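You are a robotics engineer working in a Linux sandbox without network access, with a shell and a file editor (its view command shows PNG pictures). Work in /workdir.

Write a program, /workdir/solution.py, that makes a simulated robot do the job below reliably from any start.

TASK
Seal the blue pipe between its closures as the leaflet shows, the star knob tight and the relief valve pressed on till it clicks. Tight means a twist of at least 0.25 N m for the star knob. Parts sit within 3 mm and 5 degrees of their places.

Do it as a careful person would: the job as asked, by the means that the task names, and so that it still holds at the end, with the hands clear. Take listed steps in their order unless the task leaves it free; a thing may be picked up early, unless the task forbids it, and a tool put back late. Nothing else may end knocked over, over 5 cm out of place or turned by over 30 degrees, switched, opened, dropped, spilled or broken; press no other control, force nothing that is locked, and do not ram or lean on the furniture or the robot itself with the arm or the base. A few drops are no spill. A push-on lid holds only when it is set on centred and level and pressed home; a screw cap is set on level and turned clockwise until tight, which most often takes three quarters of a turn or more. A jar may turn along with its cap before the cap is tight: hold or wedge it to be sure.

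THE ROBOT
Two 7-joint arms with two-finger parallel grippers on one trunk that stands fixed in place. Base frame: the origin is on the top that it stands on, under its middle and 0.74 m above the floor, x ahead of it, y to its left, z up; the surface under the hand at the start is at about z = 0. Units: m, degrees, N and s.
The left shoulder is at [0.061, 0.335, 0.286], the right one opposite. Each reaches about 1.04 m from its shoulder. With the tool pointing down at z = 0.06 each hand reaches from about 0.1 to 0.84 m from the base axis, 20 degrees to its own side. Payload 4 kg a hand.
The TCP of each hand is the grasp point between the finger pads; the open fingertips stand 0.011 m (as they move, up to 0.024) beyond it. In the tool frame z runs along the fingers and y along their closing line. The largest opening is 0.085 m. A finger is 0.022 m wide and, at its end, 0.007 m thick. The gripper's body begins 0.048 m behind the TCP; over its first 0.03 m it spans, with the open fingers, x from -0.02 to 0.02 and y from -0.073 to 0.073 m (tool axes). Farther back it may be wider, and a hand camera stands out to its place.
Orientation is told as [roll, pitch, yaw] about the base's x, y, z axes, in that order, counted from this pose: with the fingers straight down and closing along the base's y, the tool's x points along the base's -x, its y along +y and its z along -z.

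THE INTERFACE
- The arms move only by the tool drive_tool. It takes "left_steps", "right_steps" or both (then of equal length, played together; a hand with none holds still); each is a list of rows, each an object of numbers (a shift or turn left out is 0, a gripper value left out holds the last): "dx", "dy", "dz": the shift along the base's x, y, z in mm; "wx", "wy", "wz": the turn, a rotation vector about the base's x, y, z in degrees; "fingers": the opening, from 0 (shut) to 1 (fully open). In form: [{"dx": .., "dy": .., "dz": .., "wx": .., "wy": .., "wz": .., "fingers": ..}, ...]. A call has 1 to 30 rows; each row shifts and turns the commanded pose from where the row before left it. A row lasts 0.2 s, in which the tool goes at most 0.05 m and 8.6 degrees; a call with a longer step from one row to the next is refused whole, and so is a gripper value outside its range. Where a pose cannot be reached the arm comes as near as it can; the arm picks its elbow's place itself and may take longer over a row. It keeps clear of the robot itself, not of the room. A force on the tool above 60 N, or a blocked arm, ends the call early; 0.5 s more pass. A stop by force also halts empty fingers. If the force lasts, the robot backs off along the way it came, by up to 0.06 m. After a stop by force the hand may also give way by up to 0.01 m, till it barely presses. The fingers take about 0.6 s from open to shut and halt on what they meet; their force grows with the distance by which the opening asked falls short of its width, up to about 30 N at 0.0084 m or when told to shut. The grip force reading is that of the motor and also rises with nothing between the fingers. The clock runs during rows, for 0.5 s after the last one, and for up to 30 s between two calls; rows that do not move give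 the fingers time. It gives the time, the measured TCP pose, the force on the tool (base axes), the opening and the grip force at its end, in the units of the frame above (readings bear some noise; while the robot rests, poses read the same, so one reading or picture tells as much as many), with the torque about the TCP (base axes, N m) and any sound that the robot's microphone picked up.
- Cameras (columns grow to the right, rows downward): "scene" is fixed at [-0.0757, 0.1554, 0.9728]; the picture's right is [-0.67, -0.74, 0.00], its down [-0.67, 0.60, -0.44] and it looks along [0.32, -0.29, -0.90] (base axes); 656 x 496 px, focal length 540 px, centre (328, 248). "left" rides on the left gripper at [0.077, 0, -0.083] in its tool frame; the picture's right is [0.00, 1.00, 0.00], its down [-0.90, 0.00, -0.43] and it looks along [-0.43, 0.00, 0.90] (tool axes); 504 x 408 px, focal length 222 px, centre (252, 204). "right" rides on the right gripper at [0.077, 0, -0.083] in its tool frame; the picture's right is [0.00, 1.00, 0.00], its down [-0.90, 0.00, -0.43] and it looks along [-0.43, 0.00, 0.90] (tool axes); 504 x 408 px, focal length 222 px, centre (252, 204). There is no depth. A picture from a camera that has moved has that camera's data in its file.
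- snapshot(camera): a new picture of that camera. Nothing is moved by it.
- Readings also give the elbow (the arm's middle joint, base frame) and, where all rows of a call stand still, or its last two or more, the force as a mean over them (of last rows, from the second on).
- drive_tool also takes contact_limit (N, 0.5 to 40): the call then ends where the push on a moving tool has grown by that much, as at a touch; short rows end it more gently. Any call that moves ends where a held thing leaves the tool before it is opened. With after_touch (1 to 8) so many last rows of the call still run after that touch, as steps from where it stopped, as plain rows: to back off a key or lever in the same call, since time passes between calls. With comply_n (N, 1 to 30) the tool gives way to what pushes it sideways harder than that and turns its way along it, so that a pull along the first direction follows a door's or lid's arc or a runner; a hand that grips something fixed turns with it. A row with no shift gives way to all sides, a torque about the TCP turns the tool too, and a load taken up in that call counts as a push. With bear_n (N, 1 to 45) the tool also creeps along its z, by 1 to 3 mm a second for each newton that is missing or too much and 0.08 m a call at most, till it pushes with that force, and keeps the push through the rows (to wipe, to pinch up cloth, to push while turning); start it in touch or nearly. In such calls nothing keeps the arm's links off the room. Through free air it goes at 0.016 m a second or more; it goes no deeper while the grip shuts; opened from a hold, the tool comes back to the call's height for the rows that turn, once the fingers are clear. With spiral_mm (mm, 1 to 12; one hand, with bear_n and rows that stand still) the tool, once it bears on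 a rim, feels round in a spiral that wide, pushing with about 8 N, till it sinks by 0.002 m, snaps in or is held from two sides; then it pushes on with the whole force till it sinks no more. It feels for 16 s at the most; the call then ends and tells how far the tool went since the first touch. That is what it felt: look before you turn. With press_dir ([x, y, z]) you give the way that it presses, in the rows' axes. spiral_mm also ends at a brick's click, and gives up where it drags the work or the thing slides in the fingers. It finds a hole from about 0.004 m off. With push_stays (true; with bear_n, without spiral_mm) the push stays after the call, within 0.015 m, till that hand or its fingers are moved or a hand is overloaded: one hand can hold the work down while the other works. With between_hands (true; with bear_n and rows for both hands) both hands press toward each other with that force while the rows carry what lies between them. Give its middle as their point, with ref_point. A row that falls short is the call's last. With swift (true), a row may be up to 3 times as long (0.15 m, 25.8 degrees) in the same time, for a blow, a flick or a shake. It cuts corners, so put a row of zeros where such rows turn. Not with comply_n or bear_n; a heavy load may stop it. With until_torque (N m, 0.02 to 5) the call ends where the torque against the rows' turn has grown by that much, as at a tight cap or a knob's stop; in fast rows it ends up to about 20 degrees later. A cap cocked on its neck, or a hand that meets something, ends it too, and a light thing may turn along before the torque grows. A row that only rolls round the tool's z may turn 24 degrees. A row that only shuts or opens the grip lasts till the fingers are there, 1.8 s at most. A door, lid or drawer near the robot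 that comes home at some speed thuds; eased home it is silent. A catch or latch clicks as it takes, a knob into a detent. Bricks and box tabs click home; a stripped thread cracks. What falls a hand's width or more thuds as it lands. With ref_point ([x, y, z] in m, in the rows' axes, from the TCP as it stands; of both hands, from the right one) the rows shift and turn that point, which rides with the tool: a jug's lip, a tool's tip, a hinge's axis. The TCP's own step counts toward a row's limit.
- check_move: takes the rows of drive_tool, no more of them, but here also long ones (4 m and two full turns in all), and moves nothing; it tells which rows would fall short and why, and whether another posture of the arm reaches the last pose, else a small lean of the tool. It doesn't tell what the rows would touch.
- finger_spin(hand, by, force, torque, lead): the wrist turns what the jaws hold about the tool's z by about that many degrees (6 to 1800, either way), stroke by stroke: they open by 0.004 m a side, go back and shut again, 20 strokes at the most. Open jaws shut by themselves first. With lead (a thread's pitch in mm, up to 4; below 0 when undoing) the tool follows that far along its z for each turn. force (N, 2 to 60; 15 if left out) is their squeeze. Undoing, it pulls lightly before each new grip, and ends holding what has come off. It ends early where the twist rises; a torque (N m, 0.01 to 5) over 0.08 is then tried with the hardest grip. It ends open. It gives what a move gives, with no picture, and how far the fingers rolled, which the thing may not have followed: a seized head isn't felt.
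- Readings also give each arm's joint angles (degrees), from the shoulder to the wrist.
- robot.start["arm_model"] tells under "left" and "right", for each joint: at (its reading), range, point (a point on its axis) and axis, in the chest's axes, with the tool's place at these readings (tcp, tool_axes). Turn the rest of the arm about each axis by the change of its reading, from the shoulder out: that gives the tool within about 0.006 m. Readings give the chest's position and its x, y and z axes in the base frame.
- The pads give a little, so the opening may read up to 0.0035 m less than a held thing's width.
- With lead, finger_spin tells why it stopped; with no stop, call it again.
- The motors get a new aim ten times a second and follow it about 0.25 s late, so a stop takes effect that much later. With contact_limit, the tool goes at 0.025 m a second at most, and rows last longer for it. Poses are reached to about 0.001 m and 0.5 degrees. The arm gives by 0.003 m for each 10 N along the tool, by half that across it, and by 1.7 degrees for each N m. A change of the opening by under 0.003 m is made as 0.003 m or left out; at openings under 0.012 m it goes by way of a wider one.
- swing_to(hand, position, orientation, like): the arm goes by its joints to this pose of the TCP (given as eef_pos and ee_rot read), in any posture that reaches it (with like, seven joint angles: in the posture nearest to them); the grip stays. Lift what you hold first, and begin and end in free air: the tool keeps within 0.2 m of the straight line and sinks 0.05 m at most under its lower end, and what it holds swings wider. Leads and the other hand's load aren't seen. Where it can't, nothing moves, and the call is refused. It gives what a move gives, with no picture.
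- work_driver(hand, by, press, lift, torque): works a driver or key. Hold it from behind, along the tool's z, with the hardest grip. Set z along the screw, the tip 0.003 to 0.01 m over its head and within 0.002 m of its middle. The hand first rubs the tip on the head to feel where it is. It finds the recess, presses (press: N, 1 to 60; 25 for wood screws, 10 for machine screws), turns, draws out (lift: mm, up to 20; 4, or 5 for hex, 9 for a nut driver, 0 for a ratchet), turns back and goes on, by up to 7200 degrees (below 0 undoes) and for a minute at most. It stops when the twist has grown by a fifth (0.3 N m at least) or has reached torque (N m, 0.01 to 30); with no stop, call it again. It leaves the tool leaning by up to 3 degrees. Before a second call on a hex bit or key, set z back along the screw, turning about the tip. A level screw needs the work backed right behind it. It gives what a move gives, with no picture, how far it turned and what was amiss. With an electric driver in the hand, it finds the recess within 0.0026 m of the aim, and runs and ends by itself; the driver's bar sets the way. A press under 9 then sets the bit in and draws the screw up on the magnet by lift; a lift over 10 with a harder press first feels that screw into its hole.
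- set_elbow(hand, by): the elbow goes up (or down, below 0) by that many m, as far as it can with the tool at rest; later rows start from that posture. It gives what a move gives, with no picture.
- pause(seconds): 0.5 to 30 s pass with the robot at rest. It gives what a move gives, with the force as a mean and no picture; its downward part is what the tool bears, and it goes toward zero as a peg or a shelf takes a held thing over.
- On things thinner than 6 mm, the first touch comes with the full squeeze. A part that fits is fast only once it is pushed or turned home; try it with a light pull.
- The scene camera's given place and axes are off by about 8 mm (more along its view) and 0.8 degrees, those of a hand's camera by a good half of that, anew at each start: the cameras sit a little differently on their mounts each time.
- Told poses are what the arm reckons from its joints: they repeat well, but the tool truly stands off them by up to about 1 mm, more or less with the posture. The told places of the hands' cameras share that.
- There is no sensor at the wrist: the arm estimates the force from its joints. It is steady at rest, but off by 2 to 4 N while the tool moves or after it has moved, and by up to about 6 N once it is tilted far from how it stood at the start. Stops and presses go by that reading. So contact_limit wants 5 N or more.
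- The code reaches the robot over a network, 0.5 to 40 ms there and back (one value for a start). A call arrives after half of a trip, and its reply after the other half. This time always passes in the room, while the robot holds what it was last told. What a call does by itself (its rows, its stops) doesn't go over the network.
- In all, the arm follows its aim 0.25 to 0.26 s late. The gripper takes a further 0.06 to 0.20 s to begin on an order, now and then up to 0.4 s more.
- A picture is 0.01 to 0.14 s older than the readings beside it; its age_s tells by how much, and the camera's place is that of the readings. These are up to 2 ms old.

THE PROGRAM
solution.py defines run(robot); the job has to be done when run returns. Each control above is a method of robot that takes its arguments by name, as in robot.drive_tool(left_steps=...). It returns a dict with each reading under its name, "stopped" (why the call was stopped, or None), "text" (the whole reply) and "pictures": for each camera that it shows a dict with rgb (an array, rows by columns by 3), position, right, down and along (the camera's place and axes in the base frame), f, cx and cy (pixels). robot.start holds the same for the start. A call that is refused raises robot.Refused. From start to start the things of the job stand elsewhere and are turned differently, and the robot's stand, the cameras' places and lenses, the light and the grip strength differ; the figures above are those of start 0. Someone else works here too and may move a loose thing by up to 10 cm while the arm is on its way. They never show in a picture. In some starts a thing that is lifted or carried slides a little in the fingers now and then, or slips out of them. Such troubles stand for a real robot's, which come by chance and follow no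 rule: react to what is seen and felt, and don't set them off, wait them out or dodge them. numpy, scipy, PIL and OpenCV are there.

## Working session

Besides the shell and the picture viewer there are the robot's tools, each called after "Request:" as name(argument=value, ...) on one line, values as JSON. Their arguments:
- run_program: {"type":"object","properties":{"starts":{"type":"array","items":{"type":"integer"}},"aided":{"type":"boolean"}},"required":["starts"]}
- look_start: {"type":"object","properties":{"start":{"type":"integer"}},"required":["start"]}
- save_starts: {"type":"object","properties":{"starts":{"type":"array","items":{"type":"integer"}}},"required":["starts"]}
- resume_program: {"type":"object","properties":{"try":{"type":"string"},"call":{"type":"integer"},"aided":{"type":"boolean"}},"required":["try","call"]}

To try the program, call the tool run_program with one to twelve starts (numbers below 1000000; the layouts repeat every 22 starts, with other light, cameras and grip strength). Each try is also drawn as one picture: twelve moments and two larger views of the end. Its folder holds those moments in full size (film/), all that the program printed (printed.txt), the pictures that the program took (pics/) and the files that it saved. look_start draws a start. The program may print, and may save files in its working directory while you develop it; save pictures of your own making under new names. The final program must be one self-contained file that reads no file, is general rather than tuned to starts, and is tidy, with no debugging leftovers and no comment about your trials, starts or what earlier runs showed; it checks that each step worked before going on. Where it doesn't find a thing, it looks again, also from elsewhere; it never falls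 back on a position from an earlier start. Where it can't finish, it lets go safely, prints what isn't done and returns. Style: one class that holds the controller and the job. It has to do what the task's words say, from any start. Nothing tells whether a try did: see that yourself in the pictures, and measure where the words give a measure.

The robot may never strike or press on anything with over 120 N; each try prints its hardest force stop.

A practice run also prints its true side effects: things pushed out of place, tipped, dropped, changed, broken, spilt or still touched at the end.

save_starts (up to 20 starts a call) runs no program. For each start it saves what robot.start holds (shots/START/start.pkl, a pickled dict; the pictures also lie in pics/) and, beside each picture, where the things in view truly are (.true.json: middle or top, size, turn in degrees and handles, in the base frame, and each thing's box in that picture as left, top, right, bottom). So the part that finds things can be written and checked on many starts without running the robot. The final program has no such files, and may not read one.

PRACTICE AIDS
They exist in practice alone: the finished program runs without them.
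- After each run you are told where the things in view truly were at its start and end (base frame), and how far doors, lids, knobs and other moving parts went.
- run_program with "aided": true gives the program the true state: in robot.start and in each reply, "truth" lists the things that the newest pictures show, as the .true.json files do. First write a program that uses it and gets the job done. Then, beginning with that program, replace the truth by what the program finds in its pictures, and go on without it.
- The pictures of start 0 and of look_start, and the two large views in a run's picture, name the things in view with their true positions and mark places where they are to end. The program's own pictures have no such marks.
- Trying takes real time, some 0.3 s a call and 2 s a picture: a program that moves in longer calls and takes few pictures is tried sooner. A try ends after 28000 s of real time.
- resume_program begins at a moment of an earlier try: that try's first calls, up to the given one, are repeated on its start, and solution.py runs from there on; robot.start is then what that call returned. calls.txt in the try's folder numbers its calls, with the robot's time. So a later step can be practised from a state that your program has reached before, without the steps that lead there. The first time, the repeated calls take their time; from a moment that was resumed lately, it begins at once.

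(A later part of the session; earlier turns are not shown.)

```bash
cd /workdir; cat src/b_robot.py src/c_see.py
```

```text
class PipeTestJob:
    """Controls both arms and does the job."""

    def __init__(self, robot):
        self.robot, self.state = robot, robot.start
        self.random = np.random.default_rng(0)
        self.arms = {hand: self.read_arm(hand) for hand in HANDS}
        self.mounts = {hand: Bag(pictures=[]) for hand in HANDS}
        self.plate = self.leaflet = self.wall = self.held = self.hold = None
        self.loose, self.seated, self.fallen, self.viewpoints = [], [], [], []
        self.dead_ends = {hand: [] for hand in HANDS}
        self.failures, self.clicked = 0, False
        centres, radii = (np.concatenate(both) for both in zip(*map(self.body_of, HANDS)))
        ways = turned(np.arange(0, 360, 30))[:, :, 0]
        extents = (centres @ ways.T + radii[:, None]).max(0).clip(0.3) + 0.04
        self.first_room = wedge(Bag(centre=0, turn=np.eye(3)), np.c_[ways, extents])
        self.search_around = (self.position("left") + self.position("right")) / 4

    # Readings and kinematics

    def position(self, hand):
        return np.array(self.state[hand + "_eef_pos"])

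    def rotation(self, hand):
        roll, pitch, yaw = self.state[hand + "_ee_rot"]
        return pointing(yaw, pitch, roll)

    def joints(self, hand):
        return np.radians(self.state[hand + "_joint angles"])

    def width(self, hand):
        return self.state[hand + "_grip_width"]

    def grip_force(self, hand):
        return self.state[hand + "_grip_force"]

    def upward_force(self, hand):
        return self.state[hand + "_contact_force"][2]

    def read_arm(self, hand):
        """The arm's model in the base frame."""
        model, chest = self.state["arm_model"][hand], np.array(self.state["chest position"])
        arm = Bag(at=np.radians(model["at"]), points=model["point"] + chest, axes=unit(np.array(model["axis"])),
                  tcp=model["tcp"] + chest, tool=Rotation.from_matrix(np.transpose(model["tool_axes"])).as_matrix())
        arm.low, arm.high = np.radians(model["range"]).T
        arm.cross = np.cross(np.eye(3), arm.axes[:, None])
        tcp, tool, points, axes = (x[0] for x in self.forward(arm, np.zeros((1, 7))))
        arm.shoulder = np.append(points[0, :2], points[1, 2])
        arm.lengths = np.diff([*points[1::2, 2], tcp[2]])
        arm.signs, arm.upright = np.sign(axes.sum(1)), tool
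        return arm

    @staticmethod
    def forward(arm, joints):
        """TCP, tool axes, joint points and joint axes for each row of joint angles."""
        turn, shift = np.tile(np.eye(3), (len(joints), 1, 1)), np.zeros((len(joints), 3))
        points, axes = [], []
        for i, angle in enumerate((joints - arm.at).T[:, :, None, None]):
            points.append(turn @ arm.points[i] + shift)
            axes.append(turn @ arm.axes[i])
            cross = arm.cross[i]
            turn = turn @ (np.eye(3) + np.sin(angle) * cross + (1 - np.cos(angle)) * (cross @ cross))
            shift = points[-1] - turn @ arm.points[i]
        return turn @ arm.tcp + shift, turn @ arm.tool, np.stack(points, 1), np.stack(axes, 1)

    def converge(self, arm, joints, position, rotation, rounds):
        """The nearest joint angles that reach the poses, and the room left to the limits (below 0: not reached)."""
        for step in range(rounds + 1):
            tcp, tool, points, axes = self.forward(arm, joints)
            error = np.hstack([position - tcp, np.cross(tool, rotation, axis=-2).sum(-1) / 2])
            if step < rounds:
                rates = np.concatenate([np.cross(axes, tcp[:, None] - points), axes], 2)
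                normal = rates.transpose(0, 2, 1) @ rates + 2e-5 * np.eye(6)
                joints = joints + np.clip((rates @ np.linalg.solve(normal, error[..., None]))[..., 0], -0.3, 0.3)
        room = np.minimum(joints - arm.low, arm.high - joints).min(1)
        return joints, np.where(np.linalg.norm(error, axis=1) < 1e-3, room, -1.0)

    def postures(self, arm, position, rotation, swivels=(0, -25, 25)):
        """Elbow-up solutions for the poses, and the index of the pose that each belongs to."""
        def euler(matrix, flip):
            sign = np.where(flip, -1.0, 1.0)
            return [np.arctan2(sign * matrix[:, 1, 2], sign * matrix[:, 0, 2]),
                    sign * np.arccos(np.clip(matrix[:, 2, 2], -1, 1)),
                    np.arctan2(sign * matrix[:, 2, 1], -sign * matrix[:, 2, 0])]

        upper, fore, hand = arm.lengths
        index, swivel, flip = (x.ravel() for x in np.meshgrid(np.arange(len(position)), np.radians(swivels), [0, 1]))
        reach = position[index] - hand * rotation[index, :, 2] - arm.shoulder
        span, along = np.linalg.norm(reach, axis=1, keepdims=True), unit(reach)
        cosine = np.clip((upper ** 2 + span ** 2 - fore ** 2) / (2 * upper * span), -1, 1)
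        above = unit(UP - along * along[:, 2:])
        outward = np.cos(swivel)[:, None] * above + np.sin(swivel)[:, None] * np.cross(along, above)
        first = cosine * along + np.sqrt(1 - cosine ** 2) * outward
        second, hinge = unit(reach - upper * first), np.cross(outward, along)
        shoulder, elbow = (np.stack([np.cross(hinge, link), hinge, link], 2) for link in (first, second))
        wrist = elbow.transpose(0, 2, 1) @ rotation[index] @ arm.upright.T
        bend = np.arccos(np.clip((first * second).sum(1), -1, 1))
        joints = arm.signs * np.stack([*euler(shoulder, shoulder[:, 2, 0] > 0), bend, *euler(wrist, flip)], 1)
        near = (bend > 0.3) & (np.abs(joints[:, 4]) < 2.4) & np.all((joints > arm.low) & (joints < arm.high), 1)
        index = index[near]
        joints, room = self.converge(arm, joints[near], position[index], rotation[index], 3)
        return joints[room > 0.06], index[room > 0.06]

    def track(self, arm, joints, shift):
        """The joint angles along a straight shift of the tool, and the least room to the limits on the way."""
        position, rotation = self.forward(arm, joints)[:2]
        count = int(np.linalg.norm(shift, axis=-1).max(initial=0) / 0.025) + 1
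        path, room = [joints], np.ones(len(joints))
        for step in range(1, count + 1):
            joints, left = self.converge(arm, joints, position + shift * step / count, rotation, 2)
            smooth = (np.abs(joints - path[-1]).max(1) < 0.35) & (joints[:, 3] > 0.3)
            room = np.minimum(room, np.where(smooth, left, -1))
            path.append(joints)
        return np.stack(path, 1), room

    def balls(self, hand, joints, width):
        """Balls that fill the upper arm (7), the forearm (7), the hand (24), its pads (14) and what it holds."""
        tcp, tool, points, _ = self.forward(self.arms[hand], joints)
        local = np.vstack(hand_balls(width)[::-1])
        if self.held and self.held.hand == hand:
            kind = self.held.kind
            along = np.linspace(-1, 1, 5)[:, None] * max(kind.length / 2 - kind.radius / 2, 0)
            local = np.vstack([local, np.c_[self.held.centre + along * self.held.turn[:, 2], [kind.radius] * 5]])
        share = np.linspace(0, 1, 8)[:-1, None]
        shoulder, elbow, wrist = (points[:, i, None] for i in (1, 3, 5))
        centres = np.concatenate([elbow + share * (shoulder - elbow), wrist + (1 - share) * (elbow - wrist),
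                                  tcp[:, None] + local[:, :3] @ tool.transpose(0, 2, 1)], 1)
        return centres, np.concatenate([np.full(7, 0.055), [0.06], np.full(6, 0.046), local[:, 3]])

    # Seeing

    def calibrate(self, hand, view):
        """Finds the hand camera's pose in the tool frame from where the open jaws show in its pictures."""
        tool, mount = self.rotation(hand), self.mounts[hand]
        told = Bag(**{**vars(view), "origin": (view.origin - self.position(hand)) @ tool, "axes": view.axes @ tool})
        if not mount.pictures:
            mount.origin, mount.axes = told.origin, told.axes
        if self.width(hand) < FULL_OPENING - 0.001 or len(mount.pictures) > 7:
            return
        mount.pictures.append(view.rgb)
        told.rgb = np.mean(mount.pictures, 0)
        points, normals = (x[::2] for x in outline(told, OPEN_JAWS, np.zeros(3), np.eye(3)))
        shifts = block(*[np.arange(-14, 14.1, 1.4)] * 3)
        pixels = project(told, shifts[:, None] + points)
        dark = cv2.GaussianBlur(likeness(told.rgb, "dark"), (0, 0), 1.2)
        drops = (sample(dark, pixels - 1.5 * normals) - sample(dark, pixels + 1.5 * normals)).clip(0, 1).sum(1)
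        starts = [shifts[number] for number in np.argsort(-drops)[:5]]
        jaws = max((fit(told, [OPEN_JAWS], start, np.eye(3), [0.01] * 6, reaches=(5, 3, 2, 2))
                    for start in starts), key=lambda found: found.quality * found.shown)
        mount.origin, mount.axes = (told.origin - jaws.centre) @ jaws.turn, told.axes @ jaws.turn

    def develop(self, camera, picture):
        """A picture with its corrected camera, its colours and the places where the robot stands in the way."""
        view = Bag(origin=np.array(picture["position"]), focal=picture["f"], rgb=balanced(picture["rgb"]), doubt=0.02,
                   axes=np.array([picture["right"], picture["down"], picture["along"]]),
                   middle=np.array([picture["cx"], picture["cy"]]) - 0.5)
        view.like = {colour: likeness(view.rgb, colour) for colour in BLOB_LEVELS}
        view.cover = np.full(view.rgb.shape[:2], np.inf, np.float32)
        if camera in HANDS:
            self.calibrate(camera, view)
            tcp, tool, mount = self.position(camera), self.rotation(camera), self.mounts[camera]
            view.origin, view.axes, view.doubt = tcp + tool @ mount.origin, mount.axes @ tool.T, 0.004
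            cover(view, [tcp + piece @ tool.T for piece in hand_pieces(self.width(camera))], 0)
        balls = [(np.add(start, share * np.subtract(end, start)), radius)
                 for start, end, radius in TRUNK for share in np.linspace(0, 1, 16)]
        for hand, arm in self.arms.items():
            centres, radii = self.balls(hand, self.joints(hand)[None], self.width(hand))
            balls += list(zip(centres[0], radii))[:14 if hand == camera else None]
            balls += [(arm.shoulder * (1, 1, share), 0.05) for share in np.linspace(0, 1, 8)]
        cover(view, [np.maximum(centre + radius * BALL, (-9, -9, 0)) for centre, radius in balls])
        return view

    def look(self, camera, picture=None):
        """Takes a picture and brings what is known of the bench up to date."""
        view = self.develop(camera, picture or self.robot.snapshot(camera=camera)["pictures"][camera])
        self.notice_leaflet(view)
        if self.leaflet:
            cover(view, [self.leaflet.centre + LEAFLET_SHEET @ self.leaflet.turn.T])
            self.notice_wall(view)
        if self.held and self.held.hand == camera:
            self.notice_held(view)
        self.notice_plate(view)
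        view.known_plate, view.fallen = self.plate, self.fallen
        self.notice_parts(view)
        return view

    def notice_leaflet(self, view):
        """Finds the leaflet's stand, which the arms have to keep clear of, by the pattern of its drawings."""
        if self.leaflet and self.leaflet.error < 0.006:
            return
        found = match(view, LEAFLET_MARKS, self.random)
        if found.score > 4:
            found.error = uncertainty(view, found.centre) + 0.03 / found.score
            if not self.leaflet or found.error < self.leaflet.error:
                self.leaflet = found

    def notice_wall(self, view):
        """Gathers evidence for the line behind the leaflet where the bench top meets the wall's dark rail."""
        if not self.wall:
            yaws, depths = (x.ravel() for x in np.meshgrid(np.arange(-25, 25.1, 1), np.arange(0.18, 0.42, 0.006)))
            turns = self.leaflet.turn @ turned(yaws)
            self.wall = Bag(turns=turns, feet=self.leaflet.centre + depths[:, None] * turns[:, :, 1], views=0,
                            scores=-10 * depths - np.abs(yaws) / 10)
        wall = self.wall
        if wall.views < 10:
            line = wall.feet[:, None] + np.linspace(-0.9, 0.9, 91)[:, None] * wall.turns[:, None, :, 0]
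            for gap in (0.008, 0.022):
                bench, rail = (line + side * gap * wall.turns[:, None, :, 1] for side in (-1, 1))
                rises = np.diff([sample(view.like["black"], project(view, x)) for x in (bench, rail)], axis=0)[0]
                wall.scores += ((rises - 0.5).clip(0, 1) * visible(view, bench) * visible(view, rail)).sum(1)
            wall.centre, wall.turn = wall.feet[wall.scores.argmax()], wall.turns[wall.scores.argmax()]
            wall.views += 1

    def rig_pieces(self):
        """Convex pieces of the rod and of the parts that are already in their places."""
        pieces = [self.plate.centre + lathe((5, 20), (5, 187), x=1000 * ROD.x, sides=8) @ self.plate.turn.T]
        for step in self.seated:
            place = self.place(step)
            pieces.append(place.centre + 1.04 * step.kind.corners @ place.turn.T)
        return pieces

    def notice_plate(self, view):
        """Follows the base plate by its edges, holes, nipple and rod, or finds it anew by its marks."""
        stacked = max([PLATE_TOP] + [step.foot + step.kind.length for step in self.seated if step.post is ROD])
        rod = body(None, lathe((4, min(1000 * stacked + 6, 183)), (4, 184), (3, 187), x=1000 * ROD.x))
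        bodies, guesses = PLATE_BODIES + [NIPPLE_BODY, rod], []
        if self.plate:
            cover(view, self.rig_pieces())
            if np.linalg.norm(view.origin - self.on_post(ROD, ROD.top)) < 0.08:  # Too near to be found in the picture.
                bodies.remove(rod)
            guesses.append(fit(view, bodies, self.plate.centre, self.plate.turn, [0.005, 0.005, 0, 0, 0, 0.05]))
        marked = None if guesses and guesses[0].quality > 0.45 else match(view, PLATE_MARKS, self.random)
        if marked and marked.score > 1.4:
            found = fit(view, bodies, marked.centre, marked.turn, [0.01, 0.01, 0, 0, 0, 0.1])
            well_known = self.plate and self.plate.error < 0.005
            if not well_known or found.quality > 0.5 and np.linalg.norm(found.centre - self.plate.centre) < 0.15:
                guesses.append(found)
        best = max(guesses, key=lambda guess: guess.quality * guess.shown ** 0.5, default=None)
        if best and best.quality * best.shown ** 0.5 > 0.36:
            best.error = uncertainty(view, best.centre) / best.shown
            if best.quality < 0.55 and not (self.plate and best is guesses[0]):
                best.error += 0.005
            if self.supersedes(best, self.plate):
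                self.plate = best

    @staticmethod
    def supersedes(new, old):
        """Whether a new sighting is about as exact as the old one, or shows that the thing was moved."""
        if not old or new.error < max(1.3 * old.error, 0.002):
            return True
        return np.linalg.norm(new.centre - old.centre) > 2 * new.error

    def on_bench(self, point, fallen=False):
        """Whether a loose part can be there. Only one that fell can be on the base plate."""
        if min(np.linalg.norm((point - arm.shoulder) * FLAT) for arm in self.arms.values()) > 0.85:
            return False
        if self.wall and not -0.95 < (point - self.wall.centre) @ self.wall.turn[:, 1] < -0.02:
            return False
        if on_plate(self.plate, point):
            return fallen and np.linalg.norm(point - self.on_post(NIPPLE, point[2])) > 0.015
        return True

    def missing(self, kind):
        """How many parts of this kind must still be somewhere on the bench."""
        return kind.count - sum(step.kind is kind for step in self.seated) - bool(self.held and self.held.kind is kind)

    def notice_parts(self, view):
        """Recognises the coloured patches, and follows or forgets the parts that no patch accounts for."""
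        found, free = [], ~np.isfinite(view.cover)
        for colour in BLOB_LEVELS:
            kinds = [kind for kind in PARTS if kind.colour == colour and self.missing(kind)]
            for blob in blobs(view, colour, free) if kinds else ():
                middle = centroid(blob).tolist()
                if not any(cv2.pointPolygonTest(thing.blob, middle, False) > 0 for thing in found
                           if thing.kind.colour == colour or thing.kind is PIPE):
                    thing = recognise(view, blob, kinds, self.loose)
                    if thing and thing.credit > 0.5 and self.on_bench(thing.centre, thing.kind in self.fallen):
                        thing.blob = blob
                        found.append(thing)
        cover(view, [thing.centre + thing.kind.corners @ thing.turn.T for thing in found if thing.kind.alike])
        kept = []
        for old in self.loose:
            new = next((thing for thing in found if same_spot(old, thing)), None)
            if not new:
                new = measure(view, old)
                new.lead = old.lead
                if new.credit < (0.28 if old.kind in self.fallen and new.shown > 0.9 else 0.4):
                    if new.quality > 0.3 or new.shown < 0.7 or new.error > max(2 * old.error, 0.008):
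                        kept.append(old)
                    continue
                found.append(new)
            if not self.supersedes(new, old):
                found = [old if thing is new else thing for thing in found]
        for thing in found:
            thing.view = view
        self.loose = []
        for thing in sorted(found + kept, key=lambda thing: 10 * thing.error - thing.credit):
            if self.missing(thing.kind) and not any(same_spot(thing, other) for other in self.loose):
                self.loose.append(thing)

    def believed(self, kind):
        """The most credible sightings of a kind of part, no more than there can be."""
        return [thing for thing in self.loose if thing.kind is kind][:self.missing(kind)]
```

```bash
cd /workdir; sed -n 255,335p src/a_head.py; cat src/d_move.py
```

```text
def inverted(step):
    """The step as it would be for its part upside down."""
    if step.kind is SEAL:
        return next(other for other in STEPS if other.kind is SEAL and other is not step)
    return Bag(**{**vars(step), "turn": turned(0, 180), "low": 0.003 if step.kind is KNOB else step.low})


def lies(turn):
    """Whether a part that is turned so rests on its side."""
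    return abs(turn[2, 2]) < 0.9


def hold_for(step, hand, slant, lying=False):
    """The part's pose in the tool frame at which the tool has this slant once the part is upright.

    A slender part that is lying is taken so that the fingers clear the bench.
    """
    kind, tip, upright = step.kind, fingertip(step.width), pointing(0, slant)
    if lying and kind.slender:
        sine, cosine = np.abs(upright[2, [2, 0]])
        anchor = np.array([0, 0, tip - min((kind.radius - 0.002 - PAD_HALF_WIDTH * sine) / cosine, 0.008)])
        height = kind.length - 0.014
    else:
        anchor = np.array([0 if step.deep else -0.008 * np.clip(slant / 20, -1, 1), 0, tip - step.deep])
        lowest = min(upright[2] @ (x, 0, tip) for x in (-PAD_HALF_WIDTH, PAD_HALF_WIDTH))
        height = step.low + upright[2] @ anchor - lowest
    return Bag(hand=hand, centre=anchor + (kind.length / 2 - height) * upright[2], turn=upright.T @ step.turn)


def stances(thing, top, slant):
    """The tool's rotations for taking a thing whose top points this way with such a slant.

    An upright star knob is taken with one lobe on one pad and two on the other.
    """
    if not lies(thing.turn):
        return pointing(heading(thing.turn[:, 0]) + np.arange(90, 450, 36 if thing.kind is KNOB else 15), slant)
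    tilts = slant + np.array([1, -1]) * angle_between(top, UP)
    return pointing(heading(top) + np.array([0, 180]), tilts)[np.abs(tilts) < 58]


def righted(hold, goal, rotation):
    """The tool's rotation nearest to this one at which the held part stands or lies as at the goal."""
    axis = hold.turn[:, 2]
    return levelled(unit(axis * axis[2] - UP) if lies(goal.turn) else axis * goal.turn[2, 2], rotation)


def on_spot(kind, spot, turn):
    """The pose of a part that rests so on the bench."""
    return Bag(kind=kind, centre=spot - (kind.corners @ turn[2]).min() * UP, turn=turn)


# Pictures

# The logarithms of red over green and of green over blue, and the levels of likeness at which patches are cut out.
TINTS = {"red": (1.0, 0.26), "blue": (-0.3, -0.32), "cream": (0.09, 0.23), "brass": (0.23, 0.7)}
BLOB_LEVELS = {"blue": (0.25, 0.55), "cream": (0.5,), "red": (0.4,), "brass": (0.55,), "black": (0.85, 1.3, 1.8)}
BALL = unit(block((-1, 0, 1), (-1, 0, 1), (-1, 0, 1))) * 1.05


def balanced(rgb):
    """The picture scaled so that the bench top is about (1, 1, 1)."""
    rgb = rgb.astype(np.float32) + 4
    some = rgb[::4, ::4].reshape(-1, 3)
    some = some[some.mean(1) >= np.median(some.mean(1))]
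    tints, cast = np.log(some / some.mean(1, keepdims=True)), np.zeros(3)
    for spread in (0.2, 0.1, 0.05, 0.05):
        weights = np.exp(-((tints - cast) ** 2).sum(1) / spread ** 2) + 1e-12
        cast = weights @ tints / weights.sum()
    white = np.exp(cast) * np.average(some.mean(1), weights=weights)
    return cv2.GaussianBlur(rgb / white.astype(np.float32), (0, 0), 0.6)


def likeness(rgb, colour):
    """How much each pixel is of this colour: about 0 for the bench top, about 1 for the part."""
    logs = np.log(rgb)
    tint = logs[..., :2] - logs[..., 1:]
    if colour in ("dark", "black"):
        return -logs.mean(-1) / 0.6 - 2 * np.linalg.norm(tint, axis=-1) * (colour == "black")
    typical = np.array(TINTS[colour], np.float32)

    # Clearance

    def fixtures(self):
        """What rises above the loose things. Until the leaflet is found, only the arms' first room counts as free."""
        if not self.leaflet:
            return [lambda points: -self.first_room(points), lambda points: points[..., 2] - 0.23]
        leaflet, inward = wedge(self.leaflet, LEAFLET_FACES), (self.wall.turn @ turned([-4, 4]))[:, :, 1]
        return [lambda points: leaflet(points) - self.leaflet.error,
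                lambda points: ((self.wall.centre - points) @ inward.T).min(-1) - 0.01]

    def surroundings(self, thing=None):
        """What the hand may meet low over the bench, apart from the thing that it goes for, and with which balls."""
        obstacles = [(lambda points: points[..., 2], WITHOUT_PADS)]
        for other in self.loose:
            if other is not thing:
                sizes = [(other.kind.radius, other.kind.length)] + [PIN] * (other.kind is PEG)
                obstacles += [(drum(other.centre, other.turn[:, 2], radius + other.error, length), WITH_PADS)
                              for radius, length in sizes]
        if self.wall:
            obstacles.append((wedge(self.wall, SHELVED_FACES), WITHOUT_PADS))
        if self.plate:
            balls, beside = WITH_PADS if thing else WITHOUT_PADS, thing and not on_plate(self.plate, thing.centre)
            obstacles.append((wedge(self.plate, PLATE_FACES), WITH_PADS if beside else WITHOUT_PADS))
            obstacles += [(drum(self.on_post(post, 0), UP, post.radius, 2 * post.top), balls) for post in (ROD, NIPPLE)]
            obstacles += [(drum(self.place(step).centre, UP, step.kind.radius, step.kind.length), balls)
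                          for step in self.seated]
        return obstacles

    def gaps(self, hand, joints, width, obstacles, both_arms=True):
        """For each row of joint angles, the least gap to each obstacle, each fixture and each part of the robot.

        Without both arms, the other one counts only as far as it cannot make way.
        """
        centres, radii = self.balls(hand, joints, width)
        gaps = [distance(centres[:, which]) - radii[which] for distance, which in obstacles]
        gaps += [distance(centres) - radii for distance in self.fixtures()]
        gaps += [from_segment(centres, start, end) - radii - radius - 0.007 for start, end, radius in TRUNK]
        gaps += [from_segment(centres[:, 9:], arm.shoulder * FLAT, arm.shoulder) - radii[9:] - 0.059
                 for arm in self.arms.values()]
        gaps.append(from_segment(centres[:, 13:], self.arms[hand].shoulder, centres[:, :1]) - radii[13:] - 0.055)
        other = self.body_of(OTHER[hand]) if both_arms else (self.arms[OTHER[hand]].shoulder + [0.06 * UP], 0.06)
        gaps.append(self.apart(centres, radii, *other) - 0.025)
        return np.stack([gap.min(1) for gap in gaps], 1)

    def body_of(self, hand):
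        centres, radii = self.balls(hand, self.joints(hand)[None], self.width(hand))
        return centres[0], radii

    @staticmethod
    def apart(centres, radii, others, sizes):
        """The gap from each ball to the nearest of the others."""
        squares = (centres ** 2).sum(-1)[..., None] + (others ** 2).sum(-1) - 2 * centres @ others.T
        return (np.sqrt(np.maximum(squares, 0)) - sizes).min(-1) - radii

    def airway(self, hand, joints):
        """The gaps for an arm that has to stay above everything loose."""
        clutter = (lambda points: points[..., 2] - CLUTTER, slice(7, None))
        return self.gaps(hand, joints, self.width(hand), [clutter])

    # Moving

    def call(self, control, **arguments):
        """Runs a control and tells whether it was stopped. A part that has left the hand is a setback."""
        self.state = getattr(self.robot, control)(**arguments)
        self.clicked |= any(sound in self.state["text"] for sound in ("snap", "click"))
        held = self.held
        if held and (self.width(held.hand) < held.width - 0.008 or self.grip_force(held.hand) < 0.25 * held.force):
            self.held, self.search_around = None, self.position(held.hand)
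            self.fallen.append(held.kind)
            raise Setback("the %s slipped out of the hand" % held.kind.name)
        return bool(self.state["stopped"])

    def drive(self, hand, position, rotation=None, stride=0.03, **options):
        """Moves the tool on a straight line, and tells whether it was stopped."""
        shift, turn = position - self.position(hand), np.zeros(3)
        if rotation is not None:
            turn = Rotation.from_matrix(rotation @ self.rotation(hand).T).as_rotvec(degrees=True)
        count = min(30, int(max(np.linalg.norm(shift) / stride, np.linalg.norm(turn) / 6)) + 1)
        row = dict(zip(("dx", "dy", "dz", "wx", "wy", "wz"), (np.append(1000 * shift, turn) / count).tolist()))
        return self.call("drive_tool", **{hand + "_steps": [row] * count}, **options)

    def settle(self, hand, position, rotation):
        """Corrects the tool's pose until it is within a millimetre."""
        for _ in range(3):
            twist = Rotation.from_matrix(rotation @ self.rotation(hand).T).magnitude()
            if np.linalg.norm(position - self.position(hand)) + 0.05 * twist < 0.001:
                return
            if self.drive(hand, position, rotation):
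                raise Setback(self.state["stopped"])
        if np.linalg.norm(position - self.position(hand)) > 0.003:
            raise Setback("the %s hand does not get to its place" % hand)

    def grip(self, hand, width):
        self.call("drive_tool", **{hand + "_steps": [{"fingers": min(width / FULL_OPENING, 1.0)}]})

    def check_way(self, hand, position, width, obstacles):
        """Makes sure that the arm can shift the tool straight to this place."""
        path, room = self.track(self.arms[hand], self.joints(hand)[None], position - self.position(hand))
        if room[0] < 0.01 or self.gaps(hand, path[0, 1:], width, obstacles).min() < 0:
            self.dead_ends[hand].append(self.joints(hand))
            raise Setback("something is in the way of the %s hand" % hand)

    def rise(self, hand):
        """Lifts the hand and its load straight up until they are above everything loose."""
        centres, radii = self.body_of(hand)
        lack = CRUISE - (centres[14:, 2] - radii[14:]).min()
        if lack > 0.004:
            self.drive(hand, self.position(hand) + lack * UP, stride=0.02)

    def route(self, hand, goal):
        """Joint angles to go through on the way to the goal, from two random trees that grow toward each other.

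        A gap may be as narrow as at one of the ends; a gap to the room has to widen on the way from there.
        """
        arm, start = self.arms[hand], self.joints(hand)
        ends = np.array([start, goal])
        at_ends = self.airway(hand, ends)
        growth = 0.04 * (np.arange(at_ends.shape[1]) <= len(self.fixtures()))

        def free_share(one, other):
            shares = np.linspace(0, 1, int(np.abs(other - one) @ LEVERS / 0.02) + 2)
            joints = one + shares[:, None] * (other - one)
            away = np.abs(joints[:, None] - ends) @ LEVERS
            needed = np.minimum(0.025, (at_ends - 0.004 + growth * away[..., None]).min(1))
            blocked = np.any(self.airway(hand, joints) < needed, 1)
            return shares[max(blocked.argmax() - 2, 0)] if blocked.any() else 1.0

        def grow(tree, target):
            parent = min(tree, key=lambda path: np.abs(path[-1] - target) @ LEVERS)
            share = free_share(parent[-1], target)
            if share > 0:
                tree.append(parent + [parent[-1] + share * (target - parent[-1])])
            return share

        if free_share(start, goal) == 1:
            return [start, goal]
        trees = [[start]], [[goal]]
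        for attempt in range(400):
            spread = np.array([0.7, 0.4, 0.5, 0.5, 0.5, 0.5, 0.8]) * min(0.4 + attempt / 60, 1.6)
            target = start + self.random.random() * (goal - start) + spread * self.random.normal(size=7)
            target = np.clip(target, arm.low + 0.1, arm.high - 0.1)
            target[3] = max(target[3], 0.5)
            if grow(trees[attempt % 2], target) and grow(trees[1 - attempt % 2], trees[attempt % 2][-1][-1]) == 1:
                break
        else:
            self.dead_ends[hand].append(goal)
            raise NoWay("there is no free way for the %s arm" % hand)
        path = trees[0][-1] + trees[1][-1][-2::-1]
        for _ in range(30):
            i, j = sorted(self.random.choice(len(path) - 1, 2, replace=False))
            cut = [path[k] + self.random.random() * (path[k + 1] - path[k]) for k in (i, j)]
            if free_share(*cut) == 1:
                path = path[:i + 1] + cut + path[j + 1:]
        kept = [0]
        while kept[-1] < len(path) - 1:
            kept.append(next(k for k in range(len(path) - 1, kept[-1], -1)
                             if k == kept[-1] + 1 or free_share(path[kept[-1]], path[k]) == 1))
        return [path[k] for k in kept]

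    def swing(self, hand, start, goal):
        """Goes from one posture to the next, in pieces short enough for the arm to accept."""
        tcp, tool = self.forward(self.arms[hand], np.linspace(start, goal, 9))[:2]
        span, sag = np.abs(goal - start).max(), tcp[[0, -1], 2].min() - tcp[:, 2].min()
        if span < 1.6 and sag < 0.02 and from_segment(tcp, tcp[0], tcp[-1]).max() < 0.08:
            angles = Rotation.from_matrix(tool[-1] @ FINGERS_DOWN).as_euler("xyz", degrees=True)
            try:
                if self.call("swing_to", hand=hand, position=tcp[-1].tolist(), orientation=angles.tolist(),
                             like=np.degrees(goal).tolist()):
                    raise Setback(self.state["stopped"])
                return
            except self.robot.Refused as refusal:
                if span < 0.3:
                    raise NoWay(str(refusal)) from refusal
        self.swing(hand, start, (start + goal) / 2)
        self.swing(hand, (start + goal) / 2, goal)

    def travel(self, hand, goal):
        """Takes the arm to these joint angles, above everything loose."""
        self.rise(hand)
        path = self.route(hand, goal)
        for start, end in zip(path, path[1:]):
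            self.swing(hand, start, end)

    def make_way(self, hand, centres, radii):
        """Takes an arm away from these balls, if it is near them."""
        def gap(joints):
            return self.apart(*self.balls(hand, joints, self.width(hand)), centres, radii).min(1)

        now = self.joints(hand)
        if gap(now[None])[0] > 0.08:
            return
        grid = np.meshgrid(np.arange(-150, 151, 15), [-15, 0, 20], [25, 45, 70, 95])
        turn, lean, bend = (np.radians(angles).ravel() for angles in grid)
        joints = np.stack([turn, lean, 0 * turn, bend, 0 * turn, np.minimum(np.pi - lean - bend, 1.7),
                           np.full(len(turn), np.clip(now[6], -2.8, 2.8))], 1)
        gaps = self.airway(hand, joints)
        joints = joints[(gaps[:, :-1].min(1) > 0.025) & (gaps[:, -1] > min(self.airway(hand, now[None])[0, -1], 0.025))]
        if len(joints):
            self.travel(hand, joints[(np.abs(joints - now) @ LEVERS - 20 * np.minimum(gap(joints), 0.14)).argmin()])

    def clear_way(self, hand, joints, width, sight=()):
        """Takes the other arm away from these postures and from points that the camera has to see through."""
        centres, radii = self.balls(hand, joints, width)
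        self.make_way(OTHER[hand], np.vstack([*centres, *sight]), np.append(np.tile(radii, len(joints)),
                                                                            np.zeros(len(sight))))

    # Searching

    def look_at(self, target, distance):
        """Looks at a spot with whichever hand gets there most easily, from a place not used before."""
        yaws, tilts = np.meshgrid(np.arange(0, 360, 20) + 20 * self.random.random(), (-15, 0, 15, 30, 45))
        rotations, options = pointing(yaws.ravel(), tilts.ravel()), []
        for hand, mount in self.mounts.items():
            eyes = target - distance * rotations @ mount.axes[2]
            joints, index = self.postures(self.arms[hand], eyes - rotations @ mount.origin, rotations)
            if len(joints):
                eyes, gaps = eyes[index], self.airway(hand, joints)
                centres, radii = self.balls(hand, joints, self.width(hand))
                hidden = (from_segment(centres[:, :14], eyes[:, None], target) - radii[:14]).min(1) < 0.03
                costs = np.abs(joints - self.joints(hand)) @ LEVERS + (gaps[:, -1] < 0.02) + 2 * hidden
                costs += 3 * bool(self.held and self.held.hand == hand) + 4 * (1 - unit(eyes - target)[:, 2])
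                for earlier in self.viewpoints[-6:]:
                    costs += 2 * np.exp(-((eyes - earlier) ** 2).sum(1) / (0.3 * distance) ** 2)
                options += [Bag(cost=costs[i], hand=hand, joints=joints[i], eye=eyes[i])
                            for i in np.flatnonzero(gaps[:, :-1].min(1) > 0.025)]
        for best in sorted(options, key=lambda option: option.cost)[:12:6]:
            with suppress(NoWay):
                self.viewpoints.append(best.eye)
                self.clear_way(best.hand, best.joints[None], self.width(best.hand), np.linspace(best.eye, target, 6))
                self.travel(best.hand, best.joints)
                return self.look(best.hand)
        return self.look("scene")

    def survey(self, kinds):
        """Looks about until the leaflet, the plate and the parts of these kinds have all been seen from near."""
        spots = block(np.arange(-800, 801, 50), np.arange(-900, 901, 50), 0)
        unseen = np.exp(-((spots - self.search_around * FLAT) ** 2).sum(1) / 0.35 ** 2) + 0.01
        for attempt in range(18):
            things = [self.leaflet, self.plate]
            for kind in kinds:
                things += (self.believed(kind) + [None] * kind.count)[:self.missing(kind)]
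            vague = [thing for thing in things if thing and thing.error > (0.02 if thing is self.leaflet else 0.004)]
            if vague and attempt < 14:
                aim = vague[attempt % len(vague)]
                self.look_at(aim.centre, 0.5 if aim is self.leaflet else 0.4)
                self.loose = [thing for thing in self.loose if thing is not aim]
                if self.plate is aim and attempt > 2:
                    self.plate = None
            elif all(things):
                return
            else:
                likely = unseen * [self.on_bench(spot) for spot in spots]
                near = np.linalg.norm(spots[:, None] - spots, axis=2) < 0.17
                target = spots[(near @ likely).argmax()]
                view = self.look_at(target, 0.45)
                away = np.linalg.norm(spots - target, axis=1)
                unseen *= np.where(visible(view, spots) & (away < 0.3), 0.1, np.where(away < 0.17, 0.5, 1))
                self.look("scene")
```

```bash
cd /workdir; sed -n 1,300p src/e_job.py
```

```text
    # Planning grips

    def on_post(self, post, height):
        """The point at this height on the axis of the rod or the nipple."""
        return self.plate.centre + self.plate.turn @ (post.x, 0, height)

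    def place(self, step):
        """Where the step's part belongs."""
        return Bag(centre=self.on_post(step.post, step.foot + step.kind.length / 2), turn=step.turn)

    def opening(self, step):
        """How wide the fingers are as they come down around a part. After failures they make do with less room."""
        return step.width + (0.018 if self.failures < 2 else 0.01)

    def approaches(self, hand, positions, rotations, height, width, obstacles):
        """The ways for a hand to come straight down by this height to one of the poses, with what each costs.

        Ways near a posture that proved a dead end cost more, and after failures chance has a say in the costs.
        """
        arm = self.arms[hand]
        joints, index = self.postures(arm, positions, rotations)
        if not len(joints):
            return []
        paths, room = self.track(arm, joints, height * UP)
        gaps = self.gaps(hand, paths.reshape(-1, 7), width, obstacles, False).reshape(*paths.shape[:2], -1).min(1)
        costs = np.exp(-gaps.clip(0) / 0.012).sum(1) + 2 * np.exp(-room / 0.15)
        costs += 0.5 * self.failures * self.random.random(len(costs))
        for dead_end in self.dead_ends[hand]:
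            costs += 2 * np.exp(-((np.abs(paths - dead_end) @ LEVERS).min(1) / 0.15) ** 2)
        return [Bag(cost=costs[i], path=paths[i], rotation=rotations[index[i]])
                for i in np.flatnonzero((room > 0.05) & (gaps.min(1) > 0.003))]

    def deliveries(self, step, hold, goal, obstacles):
        """The ways to bring a part, so held, down to the goal."""
        rotation, yaws = righted(hold, goal, FINGERS_DOWN), np.arange(0, 360, 15)
        if lies(goal.turn):
            yaws = [heading(goal.turn[:, 2]) - heading(rotation @ hold.turn[:, 2])]
        rotations, height = turned(yaws) @ rotation, CRUISE + step.kind.length / 2 - goal.centre[2]
        return self.approaches(hold.hand, goal.centre - rotations @ hold.centre, rotations, height,
                               step.width + 0.012, obstacles)

    def plan(self, step, thing, goal, slants):
        """The best way to take the thing so that the same hand can bring it to the goal (if any), or None.

        A camera that looks right along the part cannot tell its height, so such holds cost more.
        """
        top, best = thing.turn @ step.turn[2], None
        sides = [1] if not step.kind.alike else [-1, 1] if lies(thing.turn) else [np.sign(top[2])]
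        at_thing, at_goal = self.surroundings(thing), self.surroundings()
        for hand, slant, side in product(HANDS, slants, sides):
            rotations = stances(thing, side * top, slant)
            if not len(rotations):
                continue
            hold = hold_for(step, hand, slant, lies(thing.turn))
            off_axis = np.linalg.norm(np.cross(self.mounts[hand].origin - hold.centre, hold.turn[:, 2]))
            picks = self.approaches(hand, thing.centre - rotations @ hold.centre, rotations, CRUISE,
                                    self.opening(step), at_thing)
            for pick, drop in product(picks, self.deliveries(step, hold, goal, at_goal) if picks and goal else picks):
                way = np.abs(pick.path[-1] - self.joints(hand)) + np.abs(pick.path[-1] - drop.path[-1])
                tilt = max(angle_between(end.rotation[:, 2], -UP) for end in (pick, drop))
                cost = pick.cost + drop.cost + tilt / 45 + 0.2 * way @ LEVERS + 2 * np.exp(-(off_axis / 0.02) ** 2)
                if not best or cost < best.cost:
                    best = Bag(cost=cost, thing=thing, top=side * top, hold=hold, pick=pick, drop=drop)
        return best

    # Taking a part

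    def take(self, step, plan):
        """Comes down on the part in stages, measuring it anew at each, and lifts it."""
        hand, thing, rotation, top = plan.hold.hand, plan.thing, plan.pick.rotation, plan.top
        opening = self.opening(step)
        self.clear_way(hand, np.vstack([plan.pick.path[[0, -1]], plan.drop.path[[0, -1]]]), FULL_OPENING)
        self.grip(hand, FULL_OPENING)
        self.travel(hand, plan.pick.path[-1])
        for height in (0.14, 0.06, 0.0, 0.0):
            view = self.look(hand)
            thing = self.follow(thing)
            if lies(thing.turn):
                axis = thing.turn[:, 2] * np.sign(thing.turn[:, 2] @ top)
                rotation, top = turned(heading(axis) - heading(top)) @ rotation, axis
            elif step.kind is KNOB and height > 0.1:
                rotation = turned((heading(thing.turn[:, 0]) - heading(rotation[:, 1]) + 18) % 36 - 18) @ rotation
            position = thing.centre - rotation @ plan.hold.centre
            self.check_way(hand, position, opening, self.surroundings(thing))
            if height < 0.1 and self.width(hand) > opening + 0.004:
                self.grip(hand, opening)
            if height == 0 and thing.view is not view:
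                raise Setback("the %s is not to be seen" % step.kind.name)
            if self.position(hand)[2] > position[2] + height + 0.01:
                if self.drive(hand, position + height * UP, rotation, **({} if height else {"contact_limit": 12})):
                    raise Setback(self.state["stopped"])
        self.settle(hand, position, rotation)
        self.loose.remove(thing)
        self.close_on(step, plan.hold, thing.centre)
        self.rise(hand)
        self.look(hand)

    def close_on(self, step, hold, centre):
        """Shuts the hand on the part whose middle is at this place."""
        hand = hold.hand
        self.grip(hand, step.squeeze)
        if not -0.009 < self.width(hand) - step.width < 0.004 or self.grip_force(hand) < 1:
            self.grip(hand, self.opening(step))
            raise Setback("the grip on the %s failed" % step.kind.name)
        self.hold, self.clicked = hold, False
        self.held = Bag(centre=(centre - self.position(hand)) @ self.rotation(hand) * (1, 0, 1), turn=hold.turn,
                        hand=hand, kind=step.kind, step=step, width=self.width(hand), force=self.grip_force(hand),
                        setbacks=0)

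    def follow(self, thing):
        """The newest sighting of a thing that is expected to rest as before."""
        for other in self.loose:
            if same_rest(other, thing) and np.linalg.norm(other.centre - thing.centre) < 0.025:
                return other
        self.search_around = thing.centre
        raise Setback("the %s is not where it was" % thing.kind.name)

    def notice_held(self, view):
        """Measures how the part has slid down or swivelled between the pads. Only a clear change is believed."""
        held, kind = self.held, self.held.kind
        tcp, tool = self.position(held.hand), self.rotation(held.hand)
        narrowed = min((self.width(held.hand) + 0.0003) / held.step.width, 1) if kind is SEAL else 1
        squeezed = held.turn.T @ np.diag([1, narrowed, 1]) @ held.turn
        pivot = UP * np.clip((0.015 * UP - held.centre) @ held.turn[:, 2], -kind.length / 2, kind.length / 2)
        bodies = [body(shape.colour, *(piece @ squeezed - pivot for piece in shape.pieces), kind=shape.kind)
                  for shape in kind.bodies]
        start, frame, tries = tcp + tool @ (held.centre + held.turn @ pivot), turned(heading(tool[:, 1]) - 90), []
        end_on = abs(unit(start - view.origin) @ tool @ held.turn[:, 2]) > 0.9
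        wariness = 2 if end_on or kind is VALVE else 1  # Shiny sides fade from the picture at grazing angles.
        for slip, spin in product(SLIPS, kind.spins):
            found = fit(view, bodies, start - slip.drop * UP, tool @ turned(0, slip.swivel) @ held.turn @ turned(spin),
                        [*slip.spread, 0.3 * (kind is KNOB)], frame, slip.reaches)
            found.credit = found.quality - wariness * slip.doubt - 30 * max(found.centre[2] - start[2], 0)
            tries.append(found)
        found = max(tries, key=lambda found: found.credit)
        centre, turn = (found.centre - found.turn @ pivot - tcp) @ tool, tool.T @ found.turn
        swung = max(kind.length / 2, kind.radius) * (turn - held.turn)[:, 2]
        moved = np.linalg.norm(centre - held.centre + [swung, -swung], axis=1).max()
        if found.credit > 0.35 and moved > wariness * 0.002:
            held.centre, held.turn = centre, turn
        cover(view, [tcp + tool @ held.centre + 1.1 * kind.corners @ (tool @ held.turn).T], 0)

    # Putting a part in its place

    def carry(self, step, goal):
        """Brings the held part above the goal."""
        hand = self.held.hand
        ways = self.deliveries(step, self.held, goal, self.surroundings())
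        if not ways:
            raise Setback("the %s hand cannot put the %s down there" % (hand, step.kind.name))
        for way in ways:
            way.cost += 0.2 * np.abs(way.path[-1] - self.joints(hand)) @ LEVERS
            way.cost += self.airway(hand, way.path[[0, -1]])[:, -1].min() < 0.055
        way = min(ways, key=lambda way: way.cost)
        self.clear_way(hand, way.path[[0, -1]], FULL_OPENING)
        self.travel(hand, way.path[-1])

    def pose_for(self, step, height, aside=0):
        """The tool's pose that holds the part upright around its post, with its foot at this height."""
        hold = self.held or self.hold
        rotation = righted(hold, step, self.rotation(hold.hand))
        return self.on_post(step.post, height + step.kind.length / 2) + aside - rotation @ hold.centre, rotation

    def foot_height(self):
        held = self.held
        return (self.position(held.hand) + self.rotation(held.hand) @ held.centre)[2] - held.kind.length / 2

    def guided(self, step):
        """Whether the held part is a snug one that is already on its post."""
        return not step.play and self.foot_height() < step.post.top

    def align(self, step, aside=0):
        """Centres the held part on its post by a new picture, unless the post already guides it."""
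        hand = self.held.hand
        self.look(hand)
        position, rotation = self.pose_for(step, self.foot_height(), aside)
        if np.linalg.norm(position - self.position(hand)) > 0.03 or self.plate.error > 0.008:
            raise Setback("the base plate is not where it was")
        if not self.guided(step):
            self.settle(hand, position, rotation)

    def lower(self, step, height, force, aside=0):
        """Lowers the held part until its foot is at this height, and tells whether it met something first."""
        hand = self.held.hand
        position, rotation = self.pose_for(step, height, aside)
        if self.guided(step):
            position, rotation = self.position(hand) + (height - self.foot_height()) * UP, None
        return self.drive(hand, position, rotation, stride=0.005, contact_limit=force)

    def insert(self, step):
        """Lowers the held part over its post until it rests, feeling around where it catches."""
        hand, entry = self.held.hand, max(step.post.top + 0.008, step.rest + 0.02)
        self.align(step)
        self.check_way(hand, self.pose_for(step, step.foot)[0], step.width + 0.012, self.surroundings())
        if self.foot_height() > entry:
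            self.lower(step, entry, 8)
        for aside in [0, *0.0017 * AROUND]:
            self.align(step, aside)
            if self.foot_height() > step.rest + 0.04:
                if not self.lower(step, step.rest + 0.025, 8, aside):
                    self.align(step, aside)
            if self.foot_height() < step.rest + 0.04:
                self.lower(step, step.rest - 0.012, step.force, aside)
            if step.catches and self.foot_height() < step.rim + 0.002:
                self.call("drive_tool", **{hand + "_steps": [{}] * 2}, bear_n=10, spiral_mm=3, press_dir=[0, 0, -1])
            if self.foot_height() < step.rest + 0.004:
                return
            self.drive(hand, self.position(hand) + 0.012 * UP, stride=0.005)
        raise Setback("the %s does not go into its place" % step.name)

    def release(self, step):
        self.held = None
        self.grip(self.hold.hand, step.width + 0.012)

    def inspect(self, step, play=0.0):
        """Where a picture shows the part on its post, if need be from higher up. A part not there is a setback."""
        hand, lean = self.hold.hand, 0.02 + 0.5 * play / step.kind.length
        spread = [0.0007 + play / 3] * 2 + [0.005, lean, lean, 0.3 * (step.kind is KNOB)]
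        starts = list(product((0, 0.008, 0.016), 0.7 * play * AROUND[:7 if play else 1], step.kind.spins))
        for attempt in range(3):
            if attempt:
                self.drive(hand, self.position(hand) + 0.03 * UP, stride=0.01)
            view, place = self.look(hand), self.place(step)
            tries = [fit(view, step.kind.bodies, place.centre + lift * UP + aside, place.turn @ turned(spin), spread,
                         floor=step.rim) for lift, aside, spin in starts]
            found = max(tries, key=lambda found: found.quality - 3 * np.linalg.norm(found.centre - place.centre))
            found.foot = found.centre[2] - step.kind.length / 2
            if found.quality > 0.3:
                return found
        self.seated.remove(step)
        self.fallen.append(step.kind)
        raise Setback("the %s is not on its post" % step.name)

    def reach_for(self, step):
        """Brings the open hand down around a part that sits on its post, and tells where its middle is."""
        hand, opening, rotation = self.hold.hand, self.opening(step), self.pose_for(step, step.rest)[1]
        self.grip(hand, opening)
        for height in (0.03, 0.0):
            centre = self.inspect(step, step.play).centre
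            position = centre - rotation @ self.hold.centre + height * UP
            self.check_way(hand, position, opening, self.surroundings())
            if self.drive(hand, position, rotation, stride=0.005, contact_limit=8):
                raise Setback("the hand does not get to the %s" % step.name)
        self.settle(hand, position, rotation)
        return centre

    def take_back(self, step):
        """Grips a part again that does not sit right on its post, and lifts it a little."""
        self.close_on(step, self.hold, self.reach_for(step))
        self.seated.remove(step)
        self.drive(self.hold.hand, self.position(self.hold.hand) + 0.015 * UP, stride=0.005)

    def sits(self, step, exactly):
        """Whether the part is seen down on its seat and, if that has to be exact, not tilted by its socket's rim."""
        found = self.inspect(step, step.play * step.catches)
        tilted = step.catches and exactly and angle_between(found.turn[:, 2], step.turn[:, 2]) > 3
        return found.foot < step.rest + 0.0045 and not tilted

    def seat(self, step):
        """Puts the part on its post and sees whether it rests there, even if it slipped on the way down."""
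        for attempt in range(4):
            astray = False
            if self.held:
                try:
                    self.insert(step)
                except Setback as setback:
                    if self.held:
                        raise
                    print("Setback:", setback)
                    astray = step.play and not step.catches
                self.release(step)
                self.seated.append(step)
            else:
                self.reach_for(step)
            if not astray and self.sits(step, exactly=attempt < 2):
                return
            self.take_back(step)
        raise Setback("the %s does not sit right" % step.name)

    def tighten(self, step):
        """Turns the knob down until the twist has risen twice running. One that binds too early is taken off again."""
        hand, rises = self.hold.hand, 0
        position, rotation = self.pose_for(step, step.rest)
        if np.linalg.norm(position - self.position(hand)) > 0.0025 or angle_between(self.rotation(hand)[:, 2], -UP) > 2:
            self.reach_for(step)
        for _ in range(8):
            self.call("finger_spin", hand=hand, by=720, lead=1.25, torque=TIGHTENING_TORQUE)
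            rises = rises + 1 if "twist" in (self.state["stopped"] or "") else 0
            if rises == 2:
                break
        if self.inspect(step).foot > step.foot + 0.004:
            self.reach_for(step)
            self.call("finger_spin", hand=hand, by=-1800, lead=-1.25)
            self.take_back(step)
            raise Setback("the star knob does not run down its thread")
        if rises < 2:
            raise Setback("the star knob does not get tight")

    def press_on(self, step):
```

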